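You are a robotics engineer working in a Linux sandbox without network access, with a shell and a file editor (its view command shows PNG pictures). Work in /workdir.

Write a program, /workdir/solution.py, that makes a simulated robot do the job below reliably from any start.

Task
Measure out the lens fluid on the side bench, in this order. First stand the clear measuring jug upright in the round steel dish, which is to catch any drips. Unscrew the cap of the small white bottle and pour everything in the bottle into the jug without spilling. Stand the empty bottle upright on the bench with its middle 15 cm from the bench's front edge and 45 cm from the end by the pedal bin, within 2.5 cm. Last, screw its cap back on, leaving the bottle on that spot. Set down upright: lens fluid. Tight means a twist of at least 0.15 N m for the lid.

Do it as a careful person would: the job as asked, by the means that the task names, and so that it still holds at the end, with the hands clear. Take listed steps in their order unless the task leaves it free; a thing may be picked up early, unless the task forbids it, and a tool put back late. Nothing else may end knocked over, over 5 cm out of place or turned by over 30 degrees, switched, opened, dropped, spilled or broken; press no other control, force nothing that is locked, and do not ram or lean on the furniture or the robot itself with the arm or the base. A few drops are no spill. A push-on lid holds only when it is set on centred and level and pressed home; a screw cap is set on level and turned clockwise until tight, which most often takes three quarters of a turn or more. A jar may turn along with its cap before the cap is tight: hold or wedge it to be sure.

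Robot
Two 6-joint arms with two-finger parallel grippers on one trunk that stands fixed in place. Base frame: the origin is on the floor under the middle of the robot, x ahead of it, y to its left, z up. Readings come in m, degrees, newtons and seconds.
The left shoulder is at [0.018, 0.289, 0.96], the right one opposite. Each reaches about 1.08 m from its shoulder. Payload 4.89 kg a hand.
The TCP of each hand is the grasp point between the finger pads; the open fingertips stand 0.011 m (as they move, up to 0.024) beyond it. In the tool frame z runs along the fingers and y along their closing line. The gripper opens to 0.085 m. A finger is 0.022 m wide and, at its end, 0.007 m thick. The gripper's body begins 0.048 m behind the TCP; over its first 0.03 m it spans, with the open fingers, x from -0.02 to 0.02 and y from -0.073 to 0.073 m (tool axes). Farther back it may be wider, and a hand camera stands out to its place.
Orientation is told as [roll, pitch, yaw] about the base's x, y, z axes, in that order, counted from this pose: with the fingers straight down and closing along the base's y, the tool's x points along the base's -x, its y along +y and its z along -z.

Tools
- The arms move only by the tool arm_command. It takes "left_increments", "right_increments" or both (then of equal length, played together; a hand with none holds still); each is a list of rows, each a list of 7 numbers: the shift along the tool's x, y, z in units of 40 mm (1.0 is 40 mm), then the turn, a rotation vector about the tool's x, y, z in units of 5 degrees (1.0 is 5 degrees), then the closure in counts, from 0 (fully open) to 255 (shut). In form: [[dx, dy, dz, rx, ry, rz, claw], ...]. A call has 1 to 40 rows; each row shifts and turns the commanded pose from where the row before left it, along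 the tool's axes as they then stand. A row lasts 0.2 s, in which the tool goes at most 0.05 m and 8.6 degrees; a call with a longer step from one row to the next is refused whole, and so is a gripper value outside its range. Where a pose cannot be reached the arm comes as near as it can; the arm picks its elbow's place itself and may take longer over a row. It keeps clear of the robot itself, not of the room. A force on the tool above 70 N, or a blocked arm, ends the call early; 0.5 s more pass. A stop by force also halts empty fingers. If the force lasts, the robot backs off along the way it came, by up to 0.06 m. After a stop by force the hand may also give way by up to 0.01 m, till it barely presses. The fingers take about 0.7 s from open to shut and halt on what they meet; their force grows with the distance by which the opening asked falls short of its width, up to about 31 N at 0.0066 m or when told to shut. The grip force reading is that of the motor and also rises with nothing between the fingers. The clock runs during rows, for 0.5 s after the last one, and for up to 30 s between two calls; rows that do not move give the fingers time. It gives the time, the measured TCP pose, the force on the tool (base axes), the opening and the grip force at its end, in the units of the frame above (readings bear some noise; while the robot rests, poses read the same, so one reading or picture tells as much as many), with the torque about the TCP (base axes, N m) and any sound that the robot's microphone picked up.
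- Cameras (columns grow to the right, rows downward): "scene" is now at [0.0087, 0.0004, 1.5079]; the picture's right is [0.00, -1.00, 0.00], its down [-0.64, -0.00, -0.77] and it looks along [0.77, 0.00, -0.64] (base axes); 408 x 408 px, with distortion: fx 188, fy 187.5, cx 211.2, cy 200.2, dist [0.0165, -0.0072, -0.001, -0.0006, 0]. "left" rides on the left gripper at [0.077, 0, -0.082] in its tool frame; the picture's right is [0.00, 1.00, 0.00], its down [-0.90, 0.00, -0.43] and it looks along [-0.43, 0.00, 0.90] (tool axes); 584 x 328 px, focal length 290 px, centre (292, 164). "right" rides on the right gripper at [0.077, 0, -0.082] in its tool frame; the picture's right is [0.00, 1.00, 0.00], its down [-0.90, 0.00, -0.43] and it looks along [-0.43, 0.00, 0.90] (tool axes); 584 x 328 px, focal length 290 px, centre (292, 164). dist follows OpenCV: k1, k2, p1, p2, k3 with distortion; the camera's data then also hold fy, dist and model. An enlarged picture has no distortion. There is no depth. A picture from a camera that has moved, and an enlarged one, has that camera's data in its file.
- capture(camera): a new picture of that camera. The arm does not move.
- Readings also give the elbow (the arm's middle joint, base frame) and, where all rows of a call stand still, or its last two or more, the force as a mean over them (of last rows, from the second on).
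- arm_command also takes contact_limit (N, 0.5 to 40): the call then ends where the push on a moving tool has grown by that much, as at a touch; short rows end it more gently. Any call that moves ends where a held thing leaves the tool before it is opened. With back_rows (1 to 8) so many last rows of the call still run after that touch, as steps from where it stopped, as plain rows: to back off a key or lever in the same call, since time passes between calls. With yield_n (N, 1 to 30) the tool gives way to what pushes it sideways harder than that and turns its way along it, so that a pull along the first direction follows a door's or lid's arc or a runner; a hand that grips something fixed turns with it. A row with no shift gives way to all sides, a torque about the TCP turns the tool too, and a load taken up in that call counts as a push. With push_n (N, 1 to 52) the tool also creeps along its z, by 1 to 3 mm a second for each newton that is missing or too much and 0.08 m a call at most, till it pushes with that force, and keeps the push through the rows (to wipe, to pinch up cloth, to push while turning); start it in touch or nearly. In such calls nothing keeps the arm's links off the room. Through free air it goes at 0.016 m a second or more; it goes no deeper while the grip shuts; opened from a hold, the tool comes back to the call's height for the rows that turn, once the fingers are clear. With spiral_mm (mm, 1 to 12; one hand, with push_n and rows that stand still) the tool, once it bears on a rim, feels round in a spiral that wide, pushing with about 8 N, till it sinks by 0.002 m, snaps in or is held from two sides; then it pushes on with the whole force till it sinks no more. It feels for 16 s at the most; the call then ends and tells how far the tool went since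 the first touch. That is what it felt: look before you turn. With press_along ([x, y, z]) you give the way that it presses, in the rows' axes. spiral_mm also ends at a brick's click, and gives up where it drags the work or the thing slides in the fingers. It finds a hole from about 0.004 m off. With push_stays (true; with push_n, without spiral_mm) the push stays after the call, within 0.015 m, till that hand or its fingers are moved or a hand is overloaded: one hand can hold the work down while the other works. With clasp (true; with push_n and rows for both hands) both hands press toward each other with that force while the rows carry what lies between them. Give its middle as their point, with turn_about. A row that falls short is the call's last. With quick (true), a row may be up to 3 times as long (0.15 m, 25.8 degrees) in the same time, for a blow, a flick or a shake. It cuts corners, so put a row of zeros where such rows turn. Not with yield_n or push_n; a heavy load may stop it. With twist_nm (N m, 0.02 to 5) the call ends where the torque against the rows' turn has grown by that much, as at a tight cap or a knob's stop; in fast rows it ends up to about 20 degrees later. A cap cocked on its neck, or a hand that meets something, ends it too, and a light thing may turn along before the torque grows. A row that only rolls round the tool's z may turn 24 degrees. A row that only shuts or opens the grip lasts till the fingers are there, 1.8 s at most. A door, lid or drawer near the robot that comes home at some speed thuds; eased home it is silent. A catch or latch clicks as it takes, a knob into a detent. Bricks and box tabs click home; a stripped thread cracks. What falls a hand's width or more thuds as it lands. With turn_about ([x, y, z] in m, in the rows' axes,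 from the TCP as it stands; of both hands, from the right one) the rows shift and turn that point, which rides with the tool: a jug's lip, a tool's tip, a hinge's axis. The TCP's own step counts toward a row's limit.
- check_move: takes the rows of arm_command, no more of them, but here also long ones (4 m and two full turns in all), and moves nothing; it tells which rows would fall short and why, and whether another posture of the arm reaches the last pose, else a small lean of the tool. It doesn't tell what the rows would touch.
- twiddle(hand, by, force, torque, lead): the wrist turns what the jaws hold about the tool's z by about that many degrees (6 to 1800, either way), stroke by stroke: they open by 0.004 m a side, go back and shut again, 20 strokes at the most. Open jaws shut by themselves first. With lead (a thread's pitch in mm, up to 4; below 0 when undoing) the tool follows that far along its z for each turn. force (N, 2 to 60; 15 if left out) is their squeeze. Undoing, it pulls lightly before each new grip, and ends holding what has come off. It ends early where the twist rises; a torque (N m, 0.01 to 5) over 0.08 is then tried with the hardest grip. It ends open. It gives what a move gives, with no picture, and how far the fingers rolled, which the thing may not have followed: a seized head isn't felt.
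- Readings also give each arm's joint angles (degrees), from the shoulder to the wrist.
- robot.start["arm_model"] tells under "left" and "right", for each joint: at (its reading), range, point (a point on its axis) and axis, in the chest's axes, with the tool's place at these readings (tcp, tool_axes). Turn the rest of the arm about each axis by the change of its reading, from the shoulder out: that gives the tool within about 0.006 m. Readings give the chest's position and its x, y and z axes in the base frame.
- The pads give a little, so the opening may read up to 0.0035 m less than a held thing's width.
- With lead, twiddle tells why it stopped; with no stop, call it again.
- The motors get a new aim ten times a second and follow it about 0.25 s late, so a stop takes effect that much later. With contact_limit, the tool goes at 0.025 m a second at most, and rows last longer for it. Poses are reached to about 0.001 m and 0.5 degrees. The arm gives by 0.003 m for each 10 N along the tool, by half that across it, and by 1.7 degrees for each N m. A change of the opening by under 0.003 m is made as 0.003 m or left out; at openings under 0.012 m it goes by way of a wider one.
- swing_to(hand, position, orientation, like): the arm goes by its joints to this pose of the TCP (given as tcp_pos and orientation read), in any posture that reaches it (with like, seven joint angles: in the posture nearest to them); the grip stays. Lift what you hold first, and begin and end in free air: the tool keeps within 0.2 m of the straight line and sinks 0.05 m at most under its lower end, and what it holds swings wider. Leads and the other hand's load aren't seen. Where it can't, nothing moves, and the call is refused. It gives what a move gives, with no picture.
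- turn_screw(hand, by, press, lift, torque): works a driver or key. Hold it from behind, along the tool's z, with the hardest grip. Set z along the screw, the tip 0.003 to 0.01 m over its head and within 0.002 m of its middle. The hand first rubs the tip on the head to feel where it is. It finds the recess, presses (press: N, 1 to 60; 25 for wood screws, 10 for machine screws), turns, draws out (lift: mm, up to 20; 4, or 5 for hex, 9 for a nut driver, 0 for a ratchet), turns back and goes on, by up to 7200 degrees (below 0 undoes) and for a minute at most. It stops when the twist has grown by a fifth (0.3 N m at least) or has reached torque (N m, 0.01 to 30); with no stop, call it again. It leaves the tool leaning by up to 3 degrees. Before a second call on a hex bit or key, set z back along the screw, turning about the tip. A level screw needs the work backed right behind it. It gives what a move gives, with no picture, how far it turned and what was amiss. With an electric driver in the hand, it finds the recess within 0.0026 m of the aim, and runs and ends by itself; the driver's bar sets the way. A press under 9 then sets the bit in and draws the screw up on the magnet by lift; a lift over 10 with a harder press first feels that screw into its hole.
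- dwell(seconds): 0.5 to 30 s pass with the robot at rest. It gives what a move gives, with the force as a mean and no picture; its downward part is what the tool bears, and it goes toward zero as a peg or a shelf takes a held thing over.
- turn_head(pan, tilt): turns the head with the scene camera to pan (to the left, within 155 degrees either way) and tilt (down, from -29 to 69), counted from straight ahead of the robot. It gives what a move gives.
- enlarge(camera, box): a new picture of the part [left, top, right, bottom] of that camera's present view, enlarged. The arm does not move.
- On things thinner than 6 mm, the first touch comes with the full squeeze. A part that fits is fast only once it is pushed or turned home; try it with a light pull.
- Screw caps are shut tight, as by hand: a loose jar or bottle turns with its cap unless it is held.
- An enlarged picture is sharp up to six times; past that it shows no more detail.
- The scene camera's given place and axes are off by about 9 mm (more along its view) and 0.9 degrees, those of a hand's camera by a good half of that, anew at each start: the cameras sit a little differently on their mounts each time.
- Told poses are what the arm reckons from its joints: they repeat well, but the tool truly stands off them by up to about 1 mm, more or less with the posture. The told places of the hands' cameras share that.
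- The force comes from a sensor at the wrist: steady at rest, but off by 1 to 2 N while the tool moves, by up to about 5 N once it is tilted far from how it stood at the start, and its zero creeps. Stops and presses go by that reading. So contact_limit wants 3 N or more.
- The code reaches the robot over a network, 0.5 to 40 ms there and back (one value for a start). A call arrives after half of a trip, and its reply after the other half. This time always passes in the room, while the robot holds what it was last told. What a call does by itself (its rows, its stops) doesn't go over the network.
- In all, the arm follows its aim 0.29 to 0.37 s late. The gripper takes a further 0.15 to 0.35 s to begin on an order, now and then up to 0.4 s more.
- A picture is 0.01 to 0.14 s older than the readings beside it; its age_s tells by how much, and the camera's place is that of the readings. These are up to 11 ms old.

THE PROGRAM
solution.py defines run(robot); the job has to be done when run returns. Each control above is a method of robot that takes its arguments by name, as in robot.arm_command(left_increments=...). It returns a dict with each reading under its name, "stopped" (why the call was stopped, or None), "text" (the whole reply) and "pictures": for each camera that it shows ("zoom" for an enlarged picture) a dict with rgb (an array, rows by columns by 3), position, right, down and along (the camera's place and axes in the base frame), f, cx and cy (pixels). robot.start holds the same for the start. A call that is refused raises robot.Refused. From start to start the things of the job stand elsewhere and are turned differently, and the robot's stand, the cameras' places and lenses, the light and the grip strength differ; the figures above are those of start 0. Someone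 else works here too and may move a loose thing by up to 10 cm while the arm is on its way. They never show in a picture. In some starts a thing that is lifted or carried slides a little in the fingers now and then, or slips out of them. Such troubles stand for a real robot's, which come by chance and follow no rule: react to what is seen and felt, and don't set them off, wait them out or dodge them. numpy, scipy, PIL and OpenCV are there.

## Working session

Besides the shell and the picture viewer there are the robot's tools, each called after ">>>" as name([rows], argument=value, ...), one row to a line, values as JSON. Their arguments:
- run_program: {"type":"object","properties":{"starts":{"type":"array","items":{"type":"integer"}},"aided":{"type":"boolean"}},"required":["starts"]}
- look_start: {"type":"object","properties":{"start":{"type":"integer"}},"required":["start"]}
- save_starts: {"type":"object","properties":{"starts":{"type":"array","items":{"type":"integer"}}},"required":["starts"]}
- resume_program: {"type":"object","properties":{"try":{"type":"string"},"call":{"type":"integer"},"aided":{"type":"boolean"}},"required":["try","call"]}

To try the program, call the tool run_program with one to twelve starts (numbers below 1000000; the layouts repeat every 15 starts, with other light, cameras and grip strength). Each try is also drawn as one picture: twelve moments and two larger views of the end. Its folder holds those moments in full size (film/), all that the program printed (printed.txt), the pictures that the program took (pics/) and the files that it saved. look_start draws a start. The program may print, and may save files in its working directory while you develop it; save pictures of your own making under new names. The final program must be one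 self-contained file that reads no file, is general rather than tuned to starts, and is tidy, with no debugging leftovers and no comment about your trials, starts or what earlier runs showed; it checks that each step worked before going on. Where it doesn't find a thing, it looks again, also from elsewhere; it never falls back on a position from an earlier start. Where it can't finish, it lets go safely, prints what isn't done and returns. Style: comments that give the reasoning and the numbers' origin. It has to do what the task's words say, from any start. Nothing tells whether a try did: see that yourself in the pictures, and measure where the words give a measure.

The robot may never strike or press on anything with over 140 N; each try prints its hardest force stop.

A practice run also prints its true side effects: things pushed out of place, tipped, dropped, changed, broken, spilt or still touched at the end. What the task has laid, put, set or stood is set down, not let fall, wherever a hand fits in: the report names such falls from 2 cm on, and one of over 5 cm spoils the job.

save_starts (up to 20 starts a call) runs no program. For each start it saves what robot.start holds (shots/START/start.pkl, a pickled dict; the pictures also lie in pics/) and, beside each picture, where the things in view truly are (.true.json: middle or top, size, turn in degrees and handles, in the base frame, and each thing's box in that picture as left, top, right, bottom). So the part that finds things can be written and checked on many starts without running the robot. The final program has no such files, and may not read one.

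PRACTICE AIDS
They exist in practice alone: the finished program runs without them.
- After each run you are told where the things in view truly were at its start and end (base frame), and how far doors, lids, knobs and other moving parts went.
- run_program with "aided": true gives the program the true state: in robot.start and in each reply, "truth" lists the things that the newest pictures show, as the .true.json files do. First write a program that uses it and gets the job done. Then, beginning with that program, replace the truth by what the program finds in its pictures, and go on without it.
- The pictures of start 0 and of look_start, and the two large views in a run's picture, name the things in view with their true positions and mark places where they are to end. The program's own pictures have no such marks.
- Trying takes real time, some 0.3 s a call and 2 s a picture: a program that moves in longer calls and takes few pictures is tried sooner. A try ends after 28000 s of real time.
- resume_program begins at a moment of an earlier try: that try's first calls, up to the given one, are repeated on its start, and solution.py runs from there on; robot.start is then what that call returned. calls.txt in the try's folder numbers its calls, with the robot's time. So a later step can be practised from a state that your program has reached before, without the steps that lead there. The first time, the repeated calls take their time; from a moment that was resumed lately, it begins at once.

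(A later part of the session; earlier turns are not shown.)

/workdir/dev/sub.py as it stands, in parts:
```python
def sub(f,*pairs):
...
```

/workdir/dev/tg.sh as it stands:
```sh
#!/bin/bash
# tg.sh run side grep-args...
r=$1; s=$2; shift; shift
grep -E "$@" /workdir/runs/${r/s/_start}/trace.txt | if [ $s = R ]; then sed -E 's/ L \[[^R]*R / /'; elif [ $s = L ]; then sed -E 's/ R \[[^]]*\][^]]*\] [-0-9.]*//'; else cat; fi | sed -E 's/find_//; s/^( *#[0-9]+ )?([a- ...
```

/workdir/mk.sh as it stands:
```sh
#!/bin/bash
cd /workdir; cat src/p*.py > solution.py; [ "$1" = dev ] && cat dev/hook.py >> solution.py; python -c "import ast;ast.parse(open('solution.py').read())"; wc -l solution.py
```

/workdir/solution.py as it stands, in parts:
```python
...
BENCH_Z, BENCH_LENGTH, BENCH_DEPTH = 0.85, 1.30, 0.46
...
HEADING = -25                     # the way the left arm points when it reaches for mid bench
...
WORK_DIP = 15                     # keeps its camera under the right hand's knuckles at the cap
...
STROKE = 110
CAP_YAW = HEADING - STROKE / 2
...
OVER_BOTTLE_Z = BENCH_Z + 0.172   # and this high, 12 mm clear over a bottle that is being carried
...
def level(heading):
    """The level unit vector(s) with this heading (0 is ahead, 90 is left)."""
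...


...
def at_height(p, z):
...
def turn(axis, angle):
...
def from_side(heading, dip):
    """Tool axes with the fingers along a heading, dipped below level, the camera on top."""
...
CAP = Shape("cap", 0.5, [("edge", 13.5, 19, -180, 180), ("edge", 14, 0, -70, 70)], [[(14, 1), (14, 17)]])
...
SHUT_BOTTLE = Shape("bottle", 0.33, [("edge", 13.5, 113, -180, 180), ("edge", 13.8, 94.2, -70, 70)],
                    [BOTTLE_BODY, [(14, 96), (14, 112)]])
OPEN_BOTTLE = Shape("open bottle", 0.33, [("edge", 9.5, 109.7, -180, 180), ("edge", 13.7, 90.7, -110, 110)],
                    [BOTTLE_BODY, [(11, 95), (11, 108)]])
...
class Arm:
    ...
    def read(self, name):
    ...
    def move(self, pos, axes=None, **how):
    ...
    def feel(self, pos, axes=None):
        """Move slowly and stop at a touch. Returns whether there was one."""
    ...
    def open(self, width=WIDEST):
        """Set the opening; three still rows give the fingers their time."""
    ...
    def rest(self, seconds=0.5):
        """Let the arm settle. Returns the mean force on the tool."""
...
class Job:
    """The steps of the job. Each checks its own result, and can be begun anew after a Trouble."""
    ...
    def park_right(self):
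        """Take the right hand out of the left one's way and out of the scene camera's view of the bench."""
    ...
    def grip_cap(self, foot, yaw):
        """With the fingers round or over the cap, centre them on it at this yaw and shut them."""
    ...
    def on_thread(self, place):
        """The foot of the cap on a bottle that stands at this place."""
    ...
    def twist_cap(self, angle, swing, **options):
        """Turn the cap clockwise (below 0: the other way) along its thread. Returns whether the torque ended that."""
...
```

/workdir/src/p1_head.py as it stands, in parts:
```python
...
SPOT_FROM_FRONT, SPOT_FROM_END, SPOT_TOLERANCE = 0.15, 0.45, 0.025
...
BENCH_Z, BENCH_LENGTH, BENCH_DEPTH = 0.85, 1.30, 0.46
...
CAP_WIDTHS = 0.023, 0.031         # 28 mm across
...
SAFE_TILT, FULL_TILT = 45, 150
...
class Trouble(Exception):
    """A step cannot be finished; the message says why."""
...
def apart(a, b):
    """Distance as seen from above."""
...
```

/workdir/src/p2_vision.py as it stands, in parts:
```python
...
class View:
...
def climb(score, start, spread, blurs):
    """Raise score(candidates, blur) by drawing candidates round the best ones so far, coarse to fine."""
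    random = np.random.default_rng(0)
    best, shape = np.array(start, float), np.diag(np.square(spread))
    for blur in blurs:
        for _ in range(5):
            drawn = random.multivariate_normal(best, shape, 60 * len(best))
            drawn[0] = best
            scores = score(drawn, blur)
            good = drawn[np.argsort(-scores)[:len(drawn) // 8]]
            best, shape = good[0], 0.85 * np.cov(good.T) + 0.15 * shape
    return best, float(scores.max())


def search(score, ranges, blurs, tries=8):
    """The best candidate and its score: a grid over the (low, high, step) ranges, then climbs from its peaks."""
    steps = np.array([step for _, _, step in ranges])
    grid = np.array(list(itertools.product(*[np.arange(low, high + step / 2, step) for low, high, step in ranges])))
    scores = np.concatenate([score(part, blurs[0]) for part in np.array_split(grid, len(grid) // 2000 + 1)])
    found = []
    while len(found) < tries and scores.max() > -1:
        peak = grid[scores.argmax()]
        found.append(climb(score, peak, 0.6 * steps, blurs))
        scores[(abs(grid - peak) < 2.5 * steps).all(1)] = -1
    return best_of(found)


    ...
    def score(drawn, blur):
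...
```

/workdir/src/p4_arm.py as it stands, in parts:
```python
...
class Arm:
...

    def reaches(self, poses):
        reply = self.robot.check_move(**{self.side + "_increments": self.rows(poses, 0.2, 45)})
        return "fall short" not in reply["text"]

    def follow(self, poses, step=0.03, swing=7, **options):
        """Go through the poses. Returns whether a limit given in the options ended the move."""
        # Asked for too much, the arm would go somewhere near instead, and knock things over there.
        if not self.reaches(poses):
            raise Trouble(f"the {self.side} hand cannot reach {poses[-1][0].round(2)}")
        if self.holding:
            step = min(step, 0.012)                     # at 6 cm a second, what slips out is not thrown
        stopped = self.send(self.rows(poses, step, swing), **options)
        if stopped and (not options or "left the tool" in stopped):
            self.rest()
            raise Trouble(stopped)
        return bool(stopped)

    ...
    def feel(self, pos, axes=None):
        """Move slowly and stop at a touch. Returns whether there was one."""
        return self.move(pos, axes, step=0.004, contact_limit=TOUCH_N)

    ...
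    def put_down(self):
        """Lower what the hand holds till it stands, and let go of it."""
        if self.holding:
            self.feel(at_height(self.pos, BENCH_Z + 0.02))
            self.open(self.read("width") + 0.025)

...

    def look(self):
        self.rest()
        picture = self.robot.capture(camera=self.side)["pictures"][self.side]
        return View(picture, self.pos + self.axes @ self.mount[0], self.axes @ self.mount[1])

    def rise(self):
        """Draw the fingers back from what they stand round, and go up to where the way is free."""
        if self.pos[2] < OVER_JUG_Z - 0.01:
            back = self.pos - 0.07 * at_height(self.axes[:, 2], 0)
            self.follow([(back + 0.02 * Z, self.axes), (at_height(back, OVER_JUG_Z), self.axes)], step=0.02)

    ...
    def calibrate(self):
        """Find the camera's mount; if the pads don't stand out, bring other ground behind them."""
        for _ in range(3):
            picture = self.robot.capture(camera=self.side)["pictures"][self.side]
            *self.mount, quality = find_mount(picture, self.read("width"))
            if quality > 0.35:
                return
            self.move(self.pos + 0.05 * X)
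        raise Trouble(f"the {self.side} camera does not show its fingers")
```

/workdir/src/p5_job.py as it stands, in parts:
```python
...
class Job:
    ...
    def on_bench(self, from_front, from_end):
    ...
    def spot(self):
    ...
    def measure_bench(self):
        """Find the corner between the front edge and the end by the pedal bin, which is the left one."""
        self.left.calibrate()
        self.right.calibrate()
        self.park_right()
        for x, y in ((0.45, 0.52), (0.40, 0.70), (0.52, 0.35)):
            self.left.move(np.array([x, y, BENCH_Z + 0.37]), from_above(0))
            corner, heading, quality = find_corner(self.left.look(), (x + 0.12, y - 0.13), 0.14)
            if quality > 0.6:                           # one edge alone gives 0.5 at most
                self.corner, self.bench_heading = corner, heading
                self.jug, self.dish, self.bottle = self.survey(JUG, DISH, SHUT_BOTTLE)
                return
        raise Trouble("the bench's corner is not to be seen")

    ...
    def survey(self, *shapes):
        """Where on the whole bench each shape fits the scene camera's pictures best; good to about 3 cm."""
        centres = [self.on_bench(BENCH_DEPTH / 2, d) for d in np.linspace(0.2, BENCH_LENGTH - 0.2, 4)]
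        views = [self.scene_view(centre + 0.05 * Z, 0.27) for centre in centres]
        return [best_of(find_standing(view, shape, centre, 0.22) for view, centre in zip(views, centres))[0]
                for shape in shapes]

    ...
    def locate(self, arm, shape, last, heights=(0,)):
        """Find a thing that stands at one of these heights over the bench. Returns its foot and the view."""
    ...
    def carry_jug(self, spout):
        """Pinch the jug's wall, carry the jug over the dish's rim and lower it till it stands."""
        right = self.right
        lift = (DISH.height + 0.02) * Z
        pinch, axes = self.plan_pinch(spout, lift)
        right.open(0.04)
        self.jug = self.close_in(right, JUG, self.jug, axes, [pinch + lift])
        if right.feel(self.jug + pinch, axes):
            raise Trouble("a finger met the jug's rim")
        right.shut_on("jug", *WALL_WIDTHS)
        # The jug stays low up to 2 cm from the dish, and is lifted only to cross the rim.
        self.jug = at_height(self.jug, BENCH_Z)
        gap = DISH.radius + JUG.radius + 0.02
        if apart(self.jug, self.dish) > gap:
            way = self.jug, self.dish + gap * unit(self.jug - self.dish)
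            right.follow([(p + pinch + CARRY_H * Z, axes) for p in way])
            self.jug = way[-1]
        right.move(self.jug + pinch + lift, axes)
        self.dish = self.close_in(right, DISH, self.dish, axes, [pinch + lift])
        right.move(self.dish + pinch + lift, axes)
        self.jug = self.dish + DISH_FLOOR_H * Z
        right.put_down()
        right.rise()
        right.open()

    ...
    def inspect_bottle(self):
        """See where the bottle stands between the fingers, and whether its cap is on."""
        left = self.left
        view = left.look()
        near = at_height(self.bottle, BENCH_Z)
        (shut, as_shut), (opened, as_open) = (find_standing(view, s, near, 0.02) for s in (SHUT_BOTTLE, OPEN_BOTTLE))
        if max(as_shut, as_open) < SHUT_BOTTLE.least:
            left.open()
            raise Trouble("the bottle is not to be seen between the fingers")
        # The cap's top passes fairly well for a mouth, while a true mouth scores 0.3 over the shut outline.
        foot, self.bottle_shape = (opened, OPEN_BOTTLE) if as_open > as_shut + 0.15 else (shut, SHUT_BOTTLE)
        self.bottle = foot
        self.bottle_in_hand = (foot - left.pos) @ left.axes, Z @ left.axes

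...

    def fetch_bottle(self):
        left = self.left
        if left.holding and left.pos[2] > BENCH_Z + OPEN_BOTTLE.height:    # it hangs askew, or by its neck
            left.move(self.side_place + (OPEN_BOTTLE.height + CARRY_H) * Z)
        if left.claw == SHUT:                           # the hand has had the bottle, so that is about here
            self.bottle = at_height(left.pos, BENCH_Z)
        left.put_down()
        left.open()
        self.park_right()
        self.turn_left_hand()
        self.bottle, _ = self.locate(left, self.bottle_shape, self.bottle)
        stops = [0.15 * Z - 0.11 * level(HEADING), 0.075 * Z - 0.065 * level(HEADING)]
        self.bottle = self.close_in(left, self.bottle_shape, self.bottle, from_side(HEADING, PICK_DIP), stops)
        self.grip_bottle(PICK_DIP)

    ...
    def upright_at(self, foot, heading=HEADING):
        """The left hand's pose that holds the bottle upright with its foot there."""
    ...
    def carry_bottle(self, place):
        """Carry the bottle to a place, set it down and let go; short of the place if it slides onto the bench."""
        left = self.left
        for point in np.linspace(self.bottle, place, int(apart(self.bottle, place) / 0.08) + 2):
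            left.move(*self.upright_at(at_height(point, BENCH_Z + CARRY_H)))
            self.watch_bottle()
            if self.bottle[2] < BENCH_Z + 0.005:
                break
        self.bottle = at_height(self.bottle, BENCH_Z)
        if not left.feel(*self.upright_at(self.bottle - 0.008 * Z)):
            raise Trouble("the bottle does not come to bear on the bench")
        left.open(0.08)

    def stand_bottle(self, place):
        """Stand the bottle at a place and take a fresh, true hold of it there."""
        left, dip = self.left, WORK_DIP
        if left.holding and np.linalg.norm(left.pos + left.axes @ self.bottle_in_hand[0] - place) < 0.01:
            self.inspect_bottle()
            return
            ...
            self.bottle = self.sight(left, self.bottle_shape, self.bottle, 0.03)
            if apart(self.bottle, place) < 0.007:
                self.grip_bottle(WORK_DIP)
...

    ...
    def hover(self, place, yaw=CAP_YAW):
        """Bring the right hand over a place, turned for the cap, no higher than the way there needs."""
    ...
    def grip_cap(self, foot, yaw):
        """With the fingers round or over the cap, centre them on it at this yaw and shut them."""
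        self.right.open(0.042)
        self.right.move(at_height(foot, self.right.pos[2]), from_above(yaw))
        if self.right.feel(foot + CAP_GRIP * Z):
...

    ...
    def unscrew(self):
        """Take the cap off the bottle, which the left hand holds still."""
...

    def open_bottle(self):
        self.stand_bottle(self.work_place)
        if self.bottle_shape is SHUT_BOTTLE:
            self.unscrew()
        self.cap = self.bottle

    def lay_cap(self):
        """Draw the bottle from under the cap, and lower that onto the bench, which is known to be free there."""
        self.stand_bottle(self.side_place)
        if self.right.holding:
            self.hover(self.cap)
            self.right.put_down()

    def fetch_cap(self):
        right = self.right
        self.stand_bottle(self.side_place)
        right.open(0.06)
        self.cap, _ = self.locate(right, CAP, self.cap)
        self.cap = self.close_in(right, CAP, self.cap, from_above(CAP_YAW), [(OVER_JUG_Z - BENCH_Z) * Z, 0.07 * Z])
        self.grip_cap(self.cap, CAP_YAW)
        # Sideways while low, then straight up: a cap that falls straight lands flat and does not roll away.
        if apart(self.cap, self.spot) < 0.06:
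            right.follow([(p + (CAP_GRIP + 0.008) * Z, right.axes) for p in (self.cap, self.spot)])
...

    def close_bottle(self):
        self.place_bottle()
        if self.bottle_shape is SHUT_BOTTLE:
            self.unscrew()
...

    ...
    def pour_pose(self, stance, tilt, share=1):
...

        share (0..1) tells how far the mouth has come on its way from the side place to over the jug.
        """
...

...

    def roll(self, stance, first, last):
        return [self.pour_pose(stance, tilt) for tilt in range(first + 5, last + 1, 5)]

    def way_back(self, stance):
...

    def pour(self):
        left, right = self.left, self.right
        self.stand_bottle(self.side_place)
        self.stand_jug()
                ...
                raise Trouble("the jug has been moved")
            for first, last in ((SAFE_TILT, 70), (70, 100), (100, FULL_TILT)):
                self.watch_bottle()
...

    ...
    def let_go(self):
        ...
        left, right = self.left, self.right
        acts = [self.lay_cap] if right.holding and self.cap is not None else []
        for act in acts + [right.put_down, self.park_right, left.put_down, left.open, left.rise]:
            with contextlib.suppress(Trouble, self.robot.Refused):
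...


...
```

View /workdir/runs/022_start12/film.png

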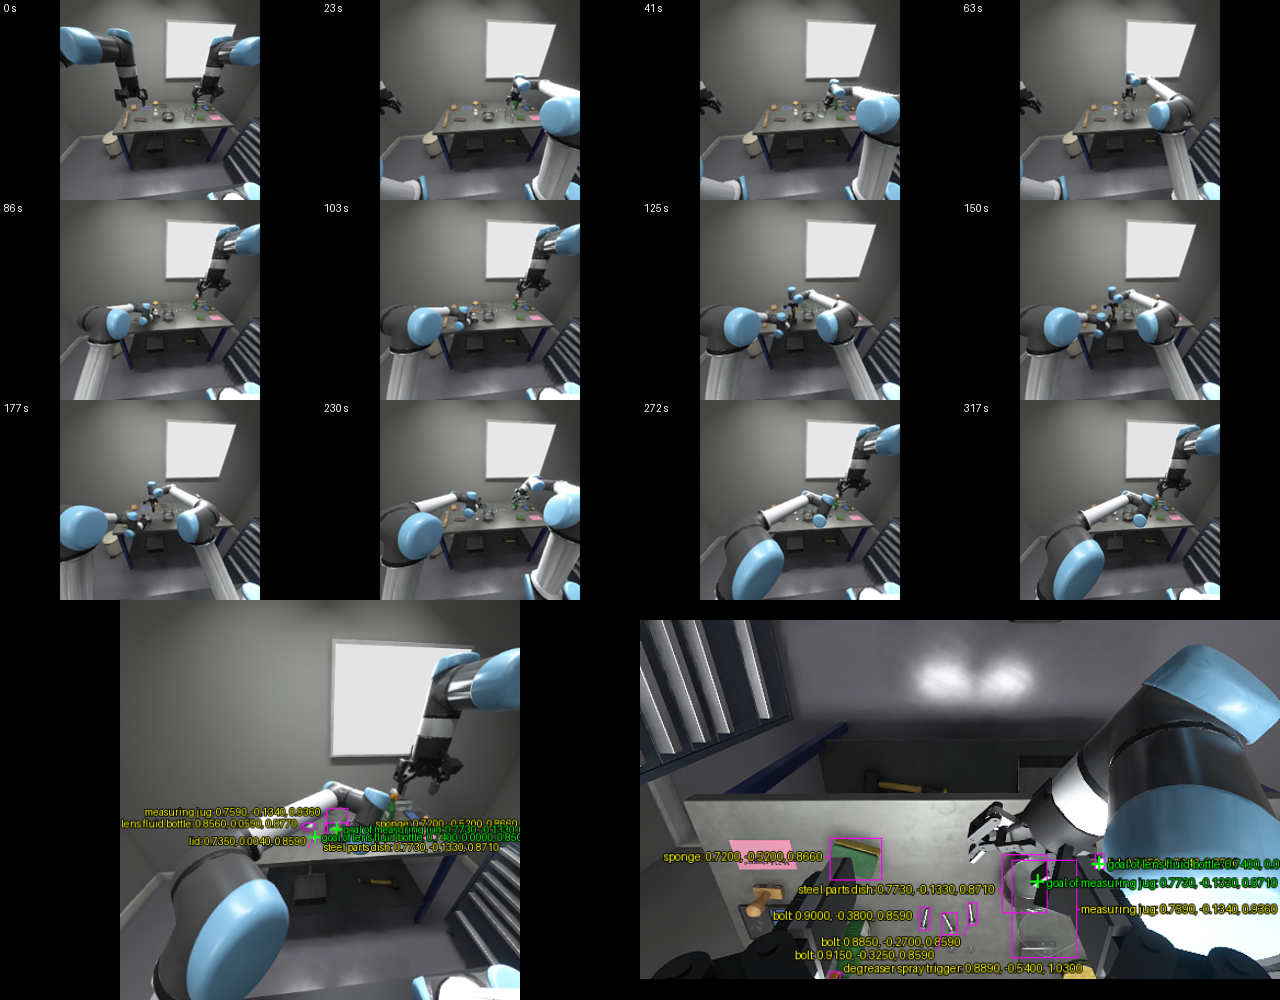

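```bash
cd /workdir; for s in 2 3; do W=150 dev/tg.sh 022s$s L -A8 "drain dwell" | tail -12; W=170 dev/tg.sh 022s$s R "screw_cap" | tail -7; done
```

```text
pour/drain dwell 263.0 L [0.8855, -0.0733, 1.144] 0.0528 [-0.3, -2.2, 1.3]  
pour/drain dwell 265.0 L [0.8855, -0.0733, 1.144] 0.0528 [0.0, -2.4, 1.2]  
pour arm_c 272.9 L [0.7915, 0.012, 0.992] 0.0528 [0.0, -2.0, 2.3]  | bottle [0.795, 0.01, 1.001] y131.0 t1 
stand_bottle/has_bottle dwell 273.9 L [0.7916, 0.0119, 0.992] 0.0528 [0.2, -1.9, 2.2]  
   #54 stand_bottle/has_bottle held open bottle q 0.61 [0.7949 0.0112 0.9471] err [-0.1  0.9  1.1] tilt 0.3/1
stand_bottle/carry_bottle arm_c 277.2 L [0.7918, 0.0125, 0.9202] 0.0528 [-0.3, -2.4, 1.4]  | bottle [0.795, 0.011, 0.929] y131.0 t1 
watch_bottle/has_bottle dwell 278.2 L [0.7919, 0.0125, 0.9204] 0.0528 [-0.1, -2.0, 1.4]  
   #55 watch_bottle/has_bottle held open bottle q 0.60 [0.7952 0.0113 0.8755] err [0.2 0.6 0.5] tilt 0.3/1
stand_bottle/carry_bottle arm_c 281.3 L [0.7462, 0.059, 0.9197] 0.0528 [0.3, -1.9, 1.2]  | bottle [0.75, 0.058, 0.929] y131.0 t1 
watch_bottle/has_bottle dwell 282.3 L [0.746, 0.0589, 0.9199] 0.0528 [-0.1, -2.0, 1.4]  
screw_cap/twist_cap arm_c 403.2 [0.7394, 0.003, 0.9694] -4.8 0.0276 [-0.6, -0.1, 0.5] -0.19  row 8 (right hand): the torque grew by the amount asked
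screw_cap/twist_cap arm_c 408.5 [0.7395, 0.0027, 0.9693] -21.7 0.0276 [-0.4, 0.1, -0.8] 0.09  row 14 (right hand): the torque grew by the amount asked
close_bottle/screw_cap arm_c 410.3 [0.7396, 0.0028, 0.9693] -21.7 0.0604 [-0.3, 0.4, -1.1] -0.02  
screw_cap/hover arm_c 413.2 [0.7401, 0.0031, 1.0217] -80.3 0.0604 [-0.4, -0.2, -0.3] -0.03  
screw_cap/inspect_bottle dwell 414.2 [0.7401, 0.003, 1.0217] -80.2 0.0604 [-0.3, -0.4, -0.4] -0.03  
   #78 screw_cap/inspect_bottle standing bottle q 0.60 [0.7402 0.0029 0.85  ] err [ 1.2 -0.1  0. ] 
   #79 screw_cap/inspect_bottle standing open bottle q 0.45 [0.7403 0.0026 0.85  ] err [ 1.3 -0.4  0. ] 
pour/drain dwell 255.8 L [0.8507, -0.1036, 1.1418] 0.0523 [-5.2, -1.1, -1.5]  
pour/drain dwell 257.8 L [0.8507, -0.1036, 1.1419] 0.0523 [-5.0, -1.1, -1.6]  
pour arm_c 265.3 L [0.772, -0.0053, 0.9981] 0.0523 [-4.1, -1.6, -0.3]  | bottle [0.776, -0.007, 1.008] y-76.0 t1 
stand_bottle/has_bottle dwell 266.4 L [0.772, -0.0054, 0.9982] 0.0523 [-3.9, -1.5, -0.5]  
   #52 stand_bottle/has_bottle held open bottle q 0.65 [ 0.7788 -0.0078  0.9536] err [ 0.6 -0.2  0.5] tilt 2.3/1
stand_bottle/carry_bottle arm_c 269.6 L [0.7744, -0.0054, 0.9193] 0.0523 [-4.0, -1.6, 0.0]  | bottle [0.779, -0.008, 0.929] y-76.0 t1 
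watch_bottle/has_bottle dwell 270.6 L [0.7744, -0.0053, 0.9192] 0.0523 [-4.0, -1.7, -0.4]  
   #53 watch_bottle/has_bottle held open bottle q 0.62 [ 0.7799 -0.0074  0.8744] err [0.5 0.8 0.4] tilt 0.4/1
stand_bottle/carry_bottle arm_c 273.6 L [0.7347, 0.0482, 0.9204] 0.0523 [-3.8, -1.4, -1.0]  | bottle [0.739, 0.046, 0.931] y-76.0 t2 
watch_bottle/has_bottle dwell 274.7 L [0.7346, 0.0479, 0.9202] 0.0523 [-3.5, -1.2, -0.9]  
screw_cap/twist_cap arm_c 398.6 [0.7406, 0.0056, 0.97] -6.1 0.0277 [-0.1, 0.3, 1.0] -0.2  row 8 (right hand): the torque grew by the amount asked
screw_cap/twist_cap arm_c 403.6 [0.7405, 0.0056, 0.9699] -21.0 0.0277 [0.2, 0.0, 0.5] -0.02  row 13 (right hand): the torque grew by the amount asked
close_bottle/screw_cap arm_c 405.5 [0.7406, 0.0057, 0.9699] -21.0 0.0605 [0.1, 0.0, 0.4] 0.0  
screw_cap/hover arm_c 408.4 [0.7413, 0.0063, 1.0216] -80.0 0.0605 [0.1, -0.2, 0.3] 0.0  
screw_cap/inspect_bottle dwell 409.4 [0.7411, 0.0063, 1.0219] -79.9 0.0605 [0.2, 0.0, 0.4] 0.01  
   #76 screw_cap/inspect_bottle standing bottle q 0.63 [0.7416 0.0059 0.85  ] err [ 0.6 -0.1  0. ] 
   #77 screw_cap/inspect_bottle standing open bottle q 0.50 [0.7421 0.0055 0.85  ] err [ 1.1 -0.5  0. ] 
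```

```bash
cd /workdir && grep -n "409.4\|408.4" runs/022_start3/calls.txt; grep "find_corner" runs/022_start3/trace.txt | cut -c1-150; cat > dev/chk.py <<'EOF'


def run(robot):
    job=Job(robot); L,R=job.left,job.right
    told=[np.array([0.077, 0, -0.082]),np.array([[0, 1, 0], [-0.9028, 0, -0.4301], [-0.4301, 0, 0.9028]]).T]
    L.claw=255; R.open(0.06); L.mount=R.mount=told
    job.bottle=at_height(R.pos,BENCH_Z); cap=job.on_thread(job.bottle)
    job.grip_cap(cap,CAP_YAW)
    R.rest(); z0=R.read('moment')[2]; o=[]
    for i in range(14):
        job.twist_cap(-2.5,1); o.append(round(float(R.read('moment')[2]-z0),2))
    print('undo torque',o)
    job.twist_cap(-70,8)
    for _ in range(8):
        job.grip_cap(job.on_thread(cap), CAP_YAW)
        if not job.screwed and not R.feel(at_height(R.pos, OVER_BOTTLE_Z)): break
        job.twist_cap(-STROKE, 8)
    job.park_right()
    L.move(L.pos+np.array([-0.03,0.12,0.15]),from_side(HEADING,0))
    for t in (60,120,150,175):
        L.move(L.pos,turn(level(HEADING),t)@from_side(HEADING,WORK_DIP)); print(t,L.rest(2),L.rest(6),L.rest(2))
    for t in (120,60,0): L.move(L.pos,turn(level(HEADING),t)@from_side(HEADING,WORK_DIP))
EOF
./mk.sh; cat dev/chk.py >> solution.py
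```

```text
324:324 408.4 s arm_command
325:325 409.4 s dwell
326:326 409.4 s capture
   #0 measure_bench find_corner  q 0.75 [0.5892 0.4532 0.85  ] err [-0.8  3.2  0. ] hd 0.44
1012 solution.py
```

>>> resume_program(try="022_start3", call=325)

```text
start 3: the program ran to its end; ended at 552 s after 95 calls; force stops 0; side effects: lens fluid is still touched; lens fluid/cap is still touched; picture: runs/023_start3/film.png
truly, at the start (base frame, m): measuring jug middle [0.71, -0.342, 0.922], turned -10.0 degrees; steel parts dish middle [0.846, -0.144, 0.871], turned 84.0 degrees; lens fluid bottle middle [0.655, 0.014, 0.905], turned -78.0 degrees; side bench top [0.82, -0.2, 0.85], turned -180.0 degrees; lid middle [0.655, 0.014, 0.954], turned -78.0 degrees
truly, at the end (base frame, m): measuring jug middle [0.863, -0.148, 0.936], turned -12.0 degrees; steel parts dish middle [0.846, -0.144, 0.871], turned 84.0 degrees; lens fluid bottle middle [0.711, 0.125, 1.055], turned -73.0 degrees; side bench top [0.82, -0.2, 0.85], turned -180.0 degrees; lid middle [0.401, -0.299, 1.314], turned 137.0 degrees; clamp bar middle [0.75, 0.2, 0.858], turned -100.0 degrees; felt wax applicator middle [0.9, 0.02, 0.874], turned -180.0 degrees; wire brush middle [0.76, 0.36, 0.87], turned -172.0 degrees; cover plate middle [0.98, 0.15, 0.854], turned -90.0 degrees; sanding block middle [1.0, 0.33, 0.865], turned -160.0 degrees; setting block middle [1.02, -0.1, 0.862], turned -90.0 degrees; tin of guard wax middle [1.1, 0.02, 0.86], turned -180.0 degrees
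undo torque [-0.31, -0.29, -0.3, -0.28, -0.25, -0.24, -0.21, -0.18, -0.14, -0.11, -0.09, -0.06, -0.07, -0.08]
60 [-4.2  -1.98 -0.47] [-4.19 -1.97 -0.47] [-4.17 -1.95 -0.5 ]
120 [-4.89 -2.09 -0.93] [-4.91 -2.11 -0.9 ] [-4.91 -2.11 -0.86]
150 [-5.26 -1.32 -1.02] [-5.25 -1.32 -1.07] [-5.27 -1.33 -1.09]
175 [-5.36 -0.65 -1.47] [-5.35 -0.63 -1.45] [-5.37 -0.62 -1.46]
```

```bash
cd /workdir && ./mk.sh && cat src/p1_head.py | sed -n 1,62p; python - <<'EOF'
import ast,re
s=open('/workdir/solution.py').read(); t=ast.parse(s)
for n in ast.walk(t):
    if isinstance(n,(ast.FunctionDef,ast.ClassDef)):
        if not ast.get_docstring(n): print('nodoc',n.name,n.end_lineno-n.lineno+1,end='; ')
        if len(re.findall(r'\b'+n.name+r'\b',s))<2: print('\nUNUSED',n.name)
for c in set(re.findall(r'\b[A-Z][A-Z_]{2,}\b',s)):
    if len(re.findall(r'\b'+c+r'\b',s))<2: print('\nonce',c)
EOF
```

```text
1012 solution.py
"""Measure out the lens fluid: jug into the dish, uncap, pour, stand the bottle on its spot, cap it.

The right hand works from above: it carries the jug by its wall, and turns the cap, which lies on
the bench during the pour. The left hand holds the bottle from the side and pours by rolling it.
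Things are found by laying their known outlines over the edges in a picture, first with the scene
camera and then, closely, with the camera of the hand at work. Whatever is carried goes slowly and
as low as its way allows, so that it lands on its foot if it slips, and can be picked up again.

Lengths are in m, angles in degrees, forces in N; places are in the base frame.
"""
import contextlib
import itertools

import cv2
import numpy as np
from scipy.spatial.transform import Rotation

X, Y, Z = np.eye(3)

# The task's own figures.
SPOT_FROM_FRONT, SPOT_FROM_END, SPOT_TOLERANCE = 0.15, 0.45, 0.025
TIGHT_NM = 0.15

# The robot's: the units of a row, the count that shuts a gripper, and its full opening.
ROW_SHIFT, ROW_TURN, SHUT, WIDEST = 0.04, 5, 255, 0.085

# Measured sizes of the bench and the things (their outlines follow further down).
BENCH_Z, BENCH_LENGTH, BENCH_DEPTH = 0.85, 1.30, 0.46
JUG_SPOUT_R, JUG_HANDLE_R = 0.07, 0.10    # from the jug's axis, on opposite sides
DISH_FLOOR_H = 0.014
CAP_ON_H = 0.0945                 # the shut cap's lower edge over the bottle's foot
THREAD_PITCH, THREAD_TURN = 0.0033, 270

# The least and most that the opening reads at a true hold; the pads give by up to 3.5 mm.
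WALL_WIDTHS = 0.0015, 0.008       # the jug's curved wall keeps the flat pads about 5 mm apart
BOTTLE_WIDTHS = 0.047, 0.058      # 54 mm across
CAP_WIDTHS = 0.023, 0.031         # 28 mm across

# How the left hand holds the bottle.
HEADING = -25                     # the way the left arm points when it reaches for mid bench
PICK_DIP = 25                     # keeps the hand's body 3 cm up, over things that lie about
WORK_DIP = 15                     # keeps its camera under the right hand's knuckles at the cap
GRIP = 0.045                      # the pads' height: on the straight wall, near the centre of mass
GRIP_SHORT = 0.004                # at the bottle's width the pads' middle is this far past the TCP

# Up to the first tilt even a bottle filled to the neck keeps its fluid; past 126 its shoulder holds none back.
SAFE_TILT, FULL_TILT = 45, 150

# The right hand's TCP over the cap's lower edge: the fingertips, 23.5 mm on, then just miss the collar.
CAP_GRIP = 0.0255
# A stroke at the cap runs between these yaws, so that no knuckle swings past the left hand's camera.
STROKE = 110
CAP_YAW = HEADING - STROKE / 2

EYE_Z = BENCH_Z + 0.34            # a hand whose camera is this high is clear of all on the bench
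OVER_JUG_Z = BENCH_Z + 0.20       # a TCP this high carries the cap 15 mm clear over the jug in the dish
OVER_BOTTLE_Z = BENCH_Z + 0.172   # and this high, 12 mm clear over a bottle that is being carried
CARRY_H = 0.025                   # clears the flat things that lie about; a fall from here does no harm
TOUCH_N = 4                       # just over the force sensor's error in motion
STRAY = 0.13                      # how far to search round a thing's last place: 10 cm moved, 3 cm misjudged


nodoc unit 2; nodoc heading_of 2; nodoc wrap 2; nodoc at_height 2; nodoc turn 2; nodoc tilt_of 2; nodoc run 23; nodoc __init__ 7; nodoc score 4; nodoc score 7; nodoc __init__ 10; nodoc score 7; nodoc placed 3; nodoc score 3; nodoc __init__ 4; nodoc read 2; nodoc pos 2; nodoc axes 2; nodoc reaches 3; nodoc move 2; nodoc look 4; nodoc __init__ 9; nodoc on_bench 2; nodoc spot 2; nodoc fetch_bottle 14; nodoc watch_bottle 3; nodoc open_bottle 5; nodoc fetch_cap 11; nodoc close_bottle 9; nodoc roll 2; nodoc pour 25; nodoc place_bottle 2; nodoc outward 2; 
once NOT

once INTER_LINEAR

once DONE
```

```bash
cd /workdir/dev && python - <<'EOF'
from sub import sub
sub('p1_head.py',
('''CAP_WIDTHS = 0.023, 0.031         # 28 mm across
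''','''CAP_WIDTHS = 0.023, 0.031         # 28 mm across
CAP_OPENING = 0.06                # this far open, the fingers hide none of the cap from the camera
'''))
sub('p2_vision.py',
('''    """Raise score(candidates, blur) by drawing candidates round the best ones so far, coarse to fine."""
''','''    """Raise score(candidates, blur) by drawing candidates round the best eighth so far, coarse to fine."""
'''),
('''            best, shape = good[0], 0.85 * np.cov(good.T) + 0.15 * shape
''','''            # Some of the old spread is kept, so that it doesn't shrink to nothing short of the top.
            best, shape = good[0], 0.85 * np.cov(good.T) + 0.15 * shape
'''),
('''        scores[(abs(grid - peak) < 2.5 * steps).all(1)] = -1
''','''        scores[(abs(grid - peak) < 2.5 * steps).all(1)] = -1    # its neighbours would climb to the same top
'''))
sub('p4_arm.py',
('''    def reaches(self, poses):
''','''    def reaches(self, poses):
        """Whether the arm can go through the poses; check_move takes long rows, but only 40 of them."""
'''),
('''        """Go through the poses. Returns whether a limit given in the options ended the move."""
''','''        """Go through the poses, in rows well within their limit. Returns whether a stop asked for came."""
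'''),
('''        """Move slowly and stop at a touch. Returns whether there was one."""''','''        """Move at 2 cm a second and stop at a touch. Returns whether there was one."""'''),
('''        """Lower what the hand holds till it stands, and let go of it."""''','''        """Lower what the hand holds till it stands, and open to 12 mm clear of it on either side."""'''),
('''        """Draw the fingers back from what they stand round, and go up to where the way is free."""''','''        """Draw the fingers back by their length from what they stand round, and go up to where the way is free."""'''),
('''    def look(self):
''','''    def look(self):
        """A picture from the hand's camera, taken at rest because it is older than the pose told with it."""
'''),
('''            if quality > 0.35:
''','''            if quality > 0.35:                          # half of what pads in plain view score
'''))
s=open('/workdir/src/p5_job.py').read().replace('open(0.06)','open(CAP_OPENING)'); open('/workdir/src/p5_job.py','w').write(s)
sub('p5_job.py',
('''        for x, y in ((0.45, 0.52), (0.40, 0.70), (0.52, 0.35)):
''','''        # The robot faces the bench, so the corner is somewhere ahead of its left hand. Each of these views
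        # takes in a patch 28 cm wide, ahead of the hand and to its right, where both edges show from outside.
        for x, y in ((0.45, 0.52), (0.40, 0.70), (0.52, 0.35)):
'''),
('''        centres = [self.on_bench(BENCH_DEPTH / 2, d)''','''        # Four overlapping pictures, each as wide as the bench is deep, enlarge about as far as stays sharp.
        centres = [self.on_bench(BENCH_DEPTH / 2, d)'''),
('''    def fetch_bottle(self):
''','''    def fetch_bottle(self):
        """Find the standing bottle and take it from the side; if it is held amiss, set it down first."""
'''),
('''        stops = [0.15 * Z - 0.11''','''        # First with the fingers above the bottle's top, then with their tips 3 cm short of its wall.
        stops = [0.15 * Z - 0.11'''),
('''        left = self.left
        for point in np.linspace(self.bottle, place''','''        left = self.left
        # A look every 8 cm tells of a slide before the bottle has been dragged far.
        for point in np.linspace(self.bottle, place'''),
('''        if not left.feel(*self.upright_at(self.bottle - 0.008 * Z)):
''','''        if not left.feel(*self.upright_at(self.bottle - 0.008 * Z)):    # past the bench by more than the fit's error
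'''),
('''        """Stand the bottle at a place and take a fresh, true hold of it there."""''','''        """Stand the bottle at a place, to a third of the spot's tolerance, and take a fresh hold of it there."""'''),
('''        self.right.open(0.042)
''','''        self.right.open(0.042)                          # 7 mm clear on either side
'''),
('''        for _ in range(8):
            self.grip_cap(''','''        for _ in range(8):                              # twice the grips that the thread takes
            self.grip_cap('''),
('    def open_bottle(self):','        right = self.right\n        self.stand_bottle(self.side_place)','''    def open_bottle(self):
        """Stand the bottle where both hands have room, and take its cap off unless that is off already."""
        self.stand_bottle(self.work_place)
        self.cap = self.bottle
        if self.bottle_shape is SHUT_BOTTLE:
            self.unscrew()

    def lay_cap(self):
        """Draw the bottle from under the cap, and lower that onto the bench, which is known to be free there."""
        self.stand_bottle(self.side_place)
        if self.right.holding:
            self.hover(self.cap)
            self.right.put_down()
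        elif self.bottle_shape is SHUT_BOTTLE:
            self.open_bottle()
            raise Trouble("the cap had dropped back onto the bottle")
        self.right.open(CAP_OPENING)
        self.cap, _ = self.locate(self.right, CAP, self.cap)

    def fetch_cap(self):
        """Pick the cap up from the bench and hold it over the spot, high enough for the bottle to go under it."""
'''),
('''        for _ in range(5):
            # Briskly''','''        for _ in range(5):                              # twice the strokes that the thread takes
            # Briskly'''),
('''    def close_bottle(self):
''','''    def close_bottle(self):
        """Cap the bottle on its spot. A cap that went on amiss comes off first; one that fell is fetched."""
'''),
('''    def roll(self, stance, first, last):
''','''    def roll(self, stance, first, last):
        """The poses from one tilt to another, with the mouth kept over the jug."""
'''),
('''    def pour(self):
''','''    def pour(self):
        """Empty the bottle into the jug, looking between the stages that neither has shifted."""
'''),
('''        share (0..1) tells how far''','''        stance holds the hand's heading, and how much nearer than the jug's middle the mouth is to be.
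        share (0..1) tells how far'''),
('''            for first, last in ((SAFE_TILT, 70)''','''            # The fluid begins to run at 70 to 100 degrees, by how full the bottle is.
            for first, last in ((SAFE_TILT, 70)'''),
('''        acts = [self.lay_cap] if right.holding and self.cap is not None else []
''','''        has_cap = right.holding and right.read("width") > CAP_WIDTHS[0] and self.bottle_shape is OPEN_BOTTLE
        acts = [self.lay_cap] if has_cap else []
'''),
('''def run(robot):
''','''def run(robot):
    """Do the steps in the task's order, with three tries for each."""
'''),
('''            if apart(self.bottle, place) < 0.007:''','''            if apart(self.bottle, place) < SPOT_TOLERANCE / 3:'''),
)
EOF
cd ..; awk 'length>120{print FILENAME": "FNR": "length}' src/*.py; ./mk.sh; grep -n "< 0.01:" -B2 -A3 solution.py | sed -n 1,30p
```

```text
1036 solution.py
763-        """Stand the bottle at a place, to a third of the spot's tolerance, and take a fresh hold of it there."""
764-        left, dip = self.left, WORK_DIP
765:        if left.holding and np.linalg.norm(left.pos + left.axes @ self.bottle_in_hand[0] - place) < 0.01:
766-            self.inspect_bottle()
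767-            return
768-        if not self.has_bottle():
```

```bash
cd /workdir && ./mk.sh && grep -c "dev hook\|undo torque" solution.py; cp solution.py dev/solution_024.py; tail -32 solution.py
```

```text
1036 solution.py
0
        left, right = self.left, self.right
        has_cap = right.holding and right.read("width") > CAP_WIDTHS[0] and self.bottle_shape is OPEN_BOTTLE
        acts = [self.lay_cap] if has_cap else []
        for act in acts + [right.put_down, self.park_right, left.put_down, left.open, left.rise]:
            with contextlib.suppress(Trouble, self.robot.Refused):
                act()


def run(robot):
    """Do the steps in the task's order, with three tries for each."""
    job = Job(robot)
    steps = [("measure the bench", job.measure_bench),
             ("stand the jug in the dish", job.stand_jug),
             ("unscrew the cap", job.open_bottle),
             ("lay the cap down", job.lay_cap),
             ("pour the fluid into the jug", job.pour),
             ("pick the cap up", job.fetch_cap),
             ("stand the bottle on its spot", job.place_bottle),
             ("screw the cap on", job.close_bottle),
             ("leave jug and bottle in place, with the hands clear", job.withdraw)]
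    for index, (name, step) in enumerate(steps):
        for _ in range(3):
            try:
                step()
                break
            except (Trouble, robot.Refused) as trouble:
                print(f"Trouble ({name}): {trouble}")
        else:
            job.let_go()
            print("NOT DONE:", "; ".join(name for name, _ in steps[index:]))
            return
    print("Done.")
```

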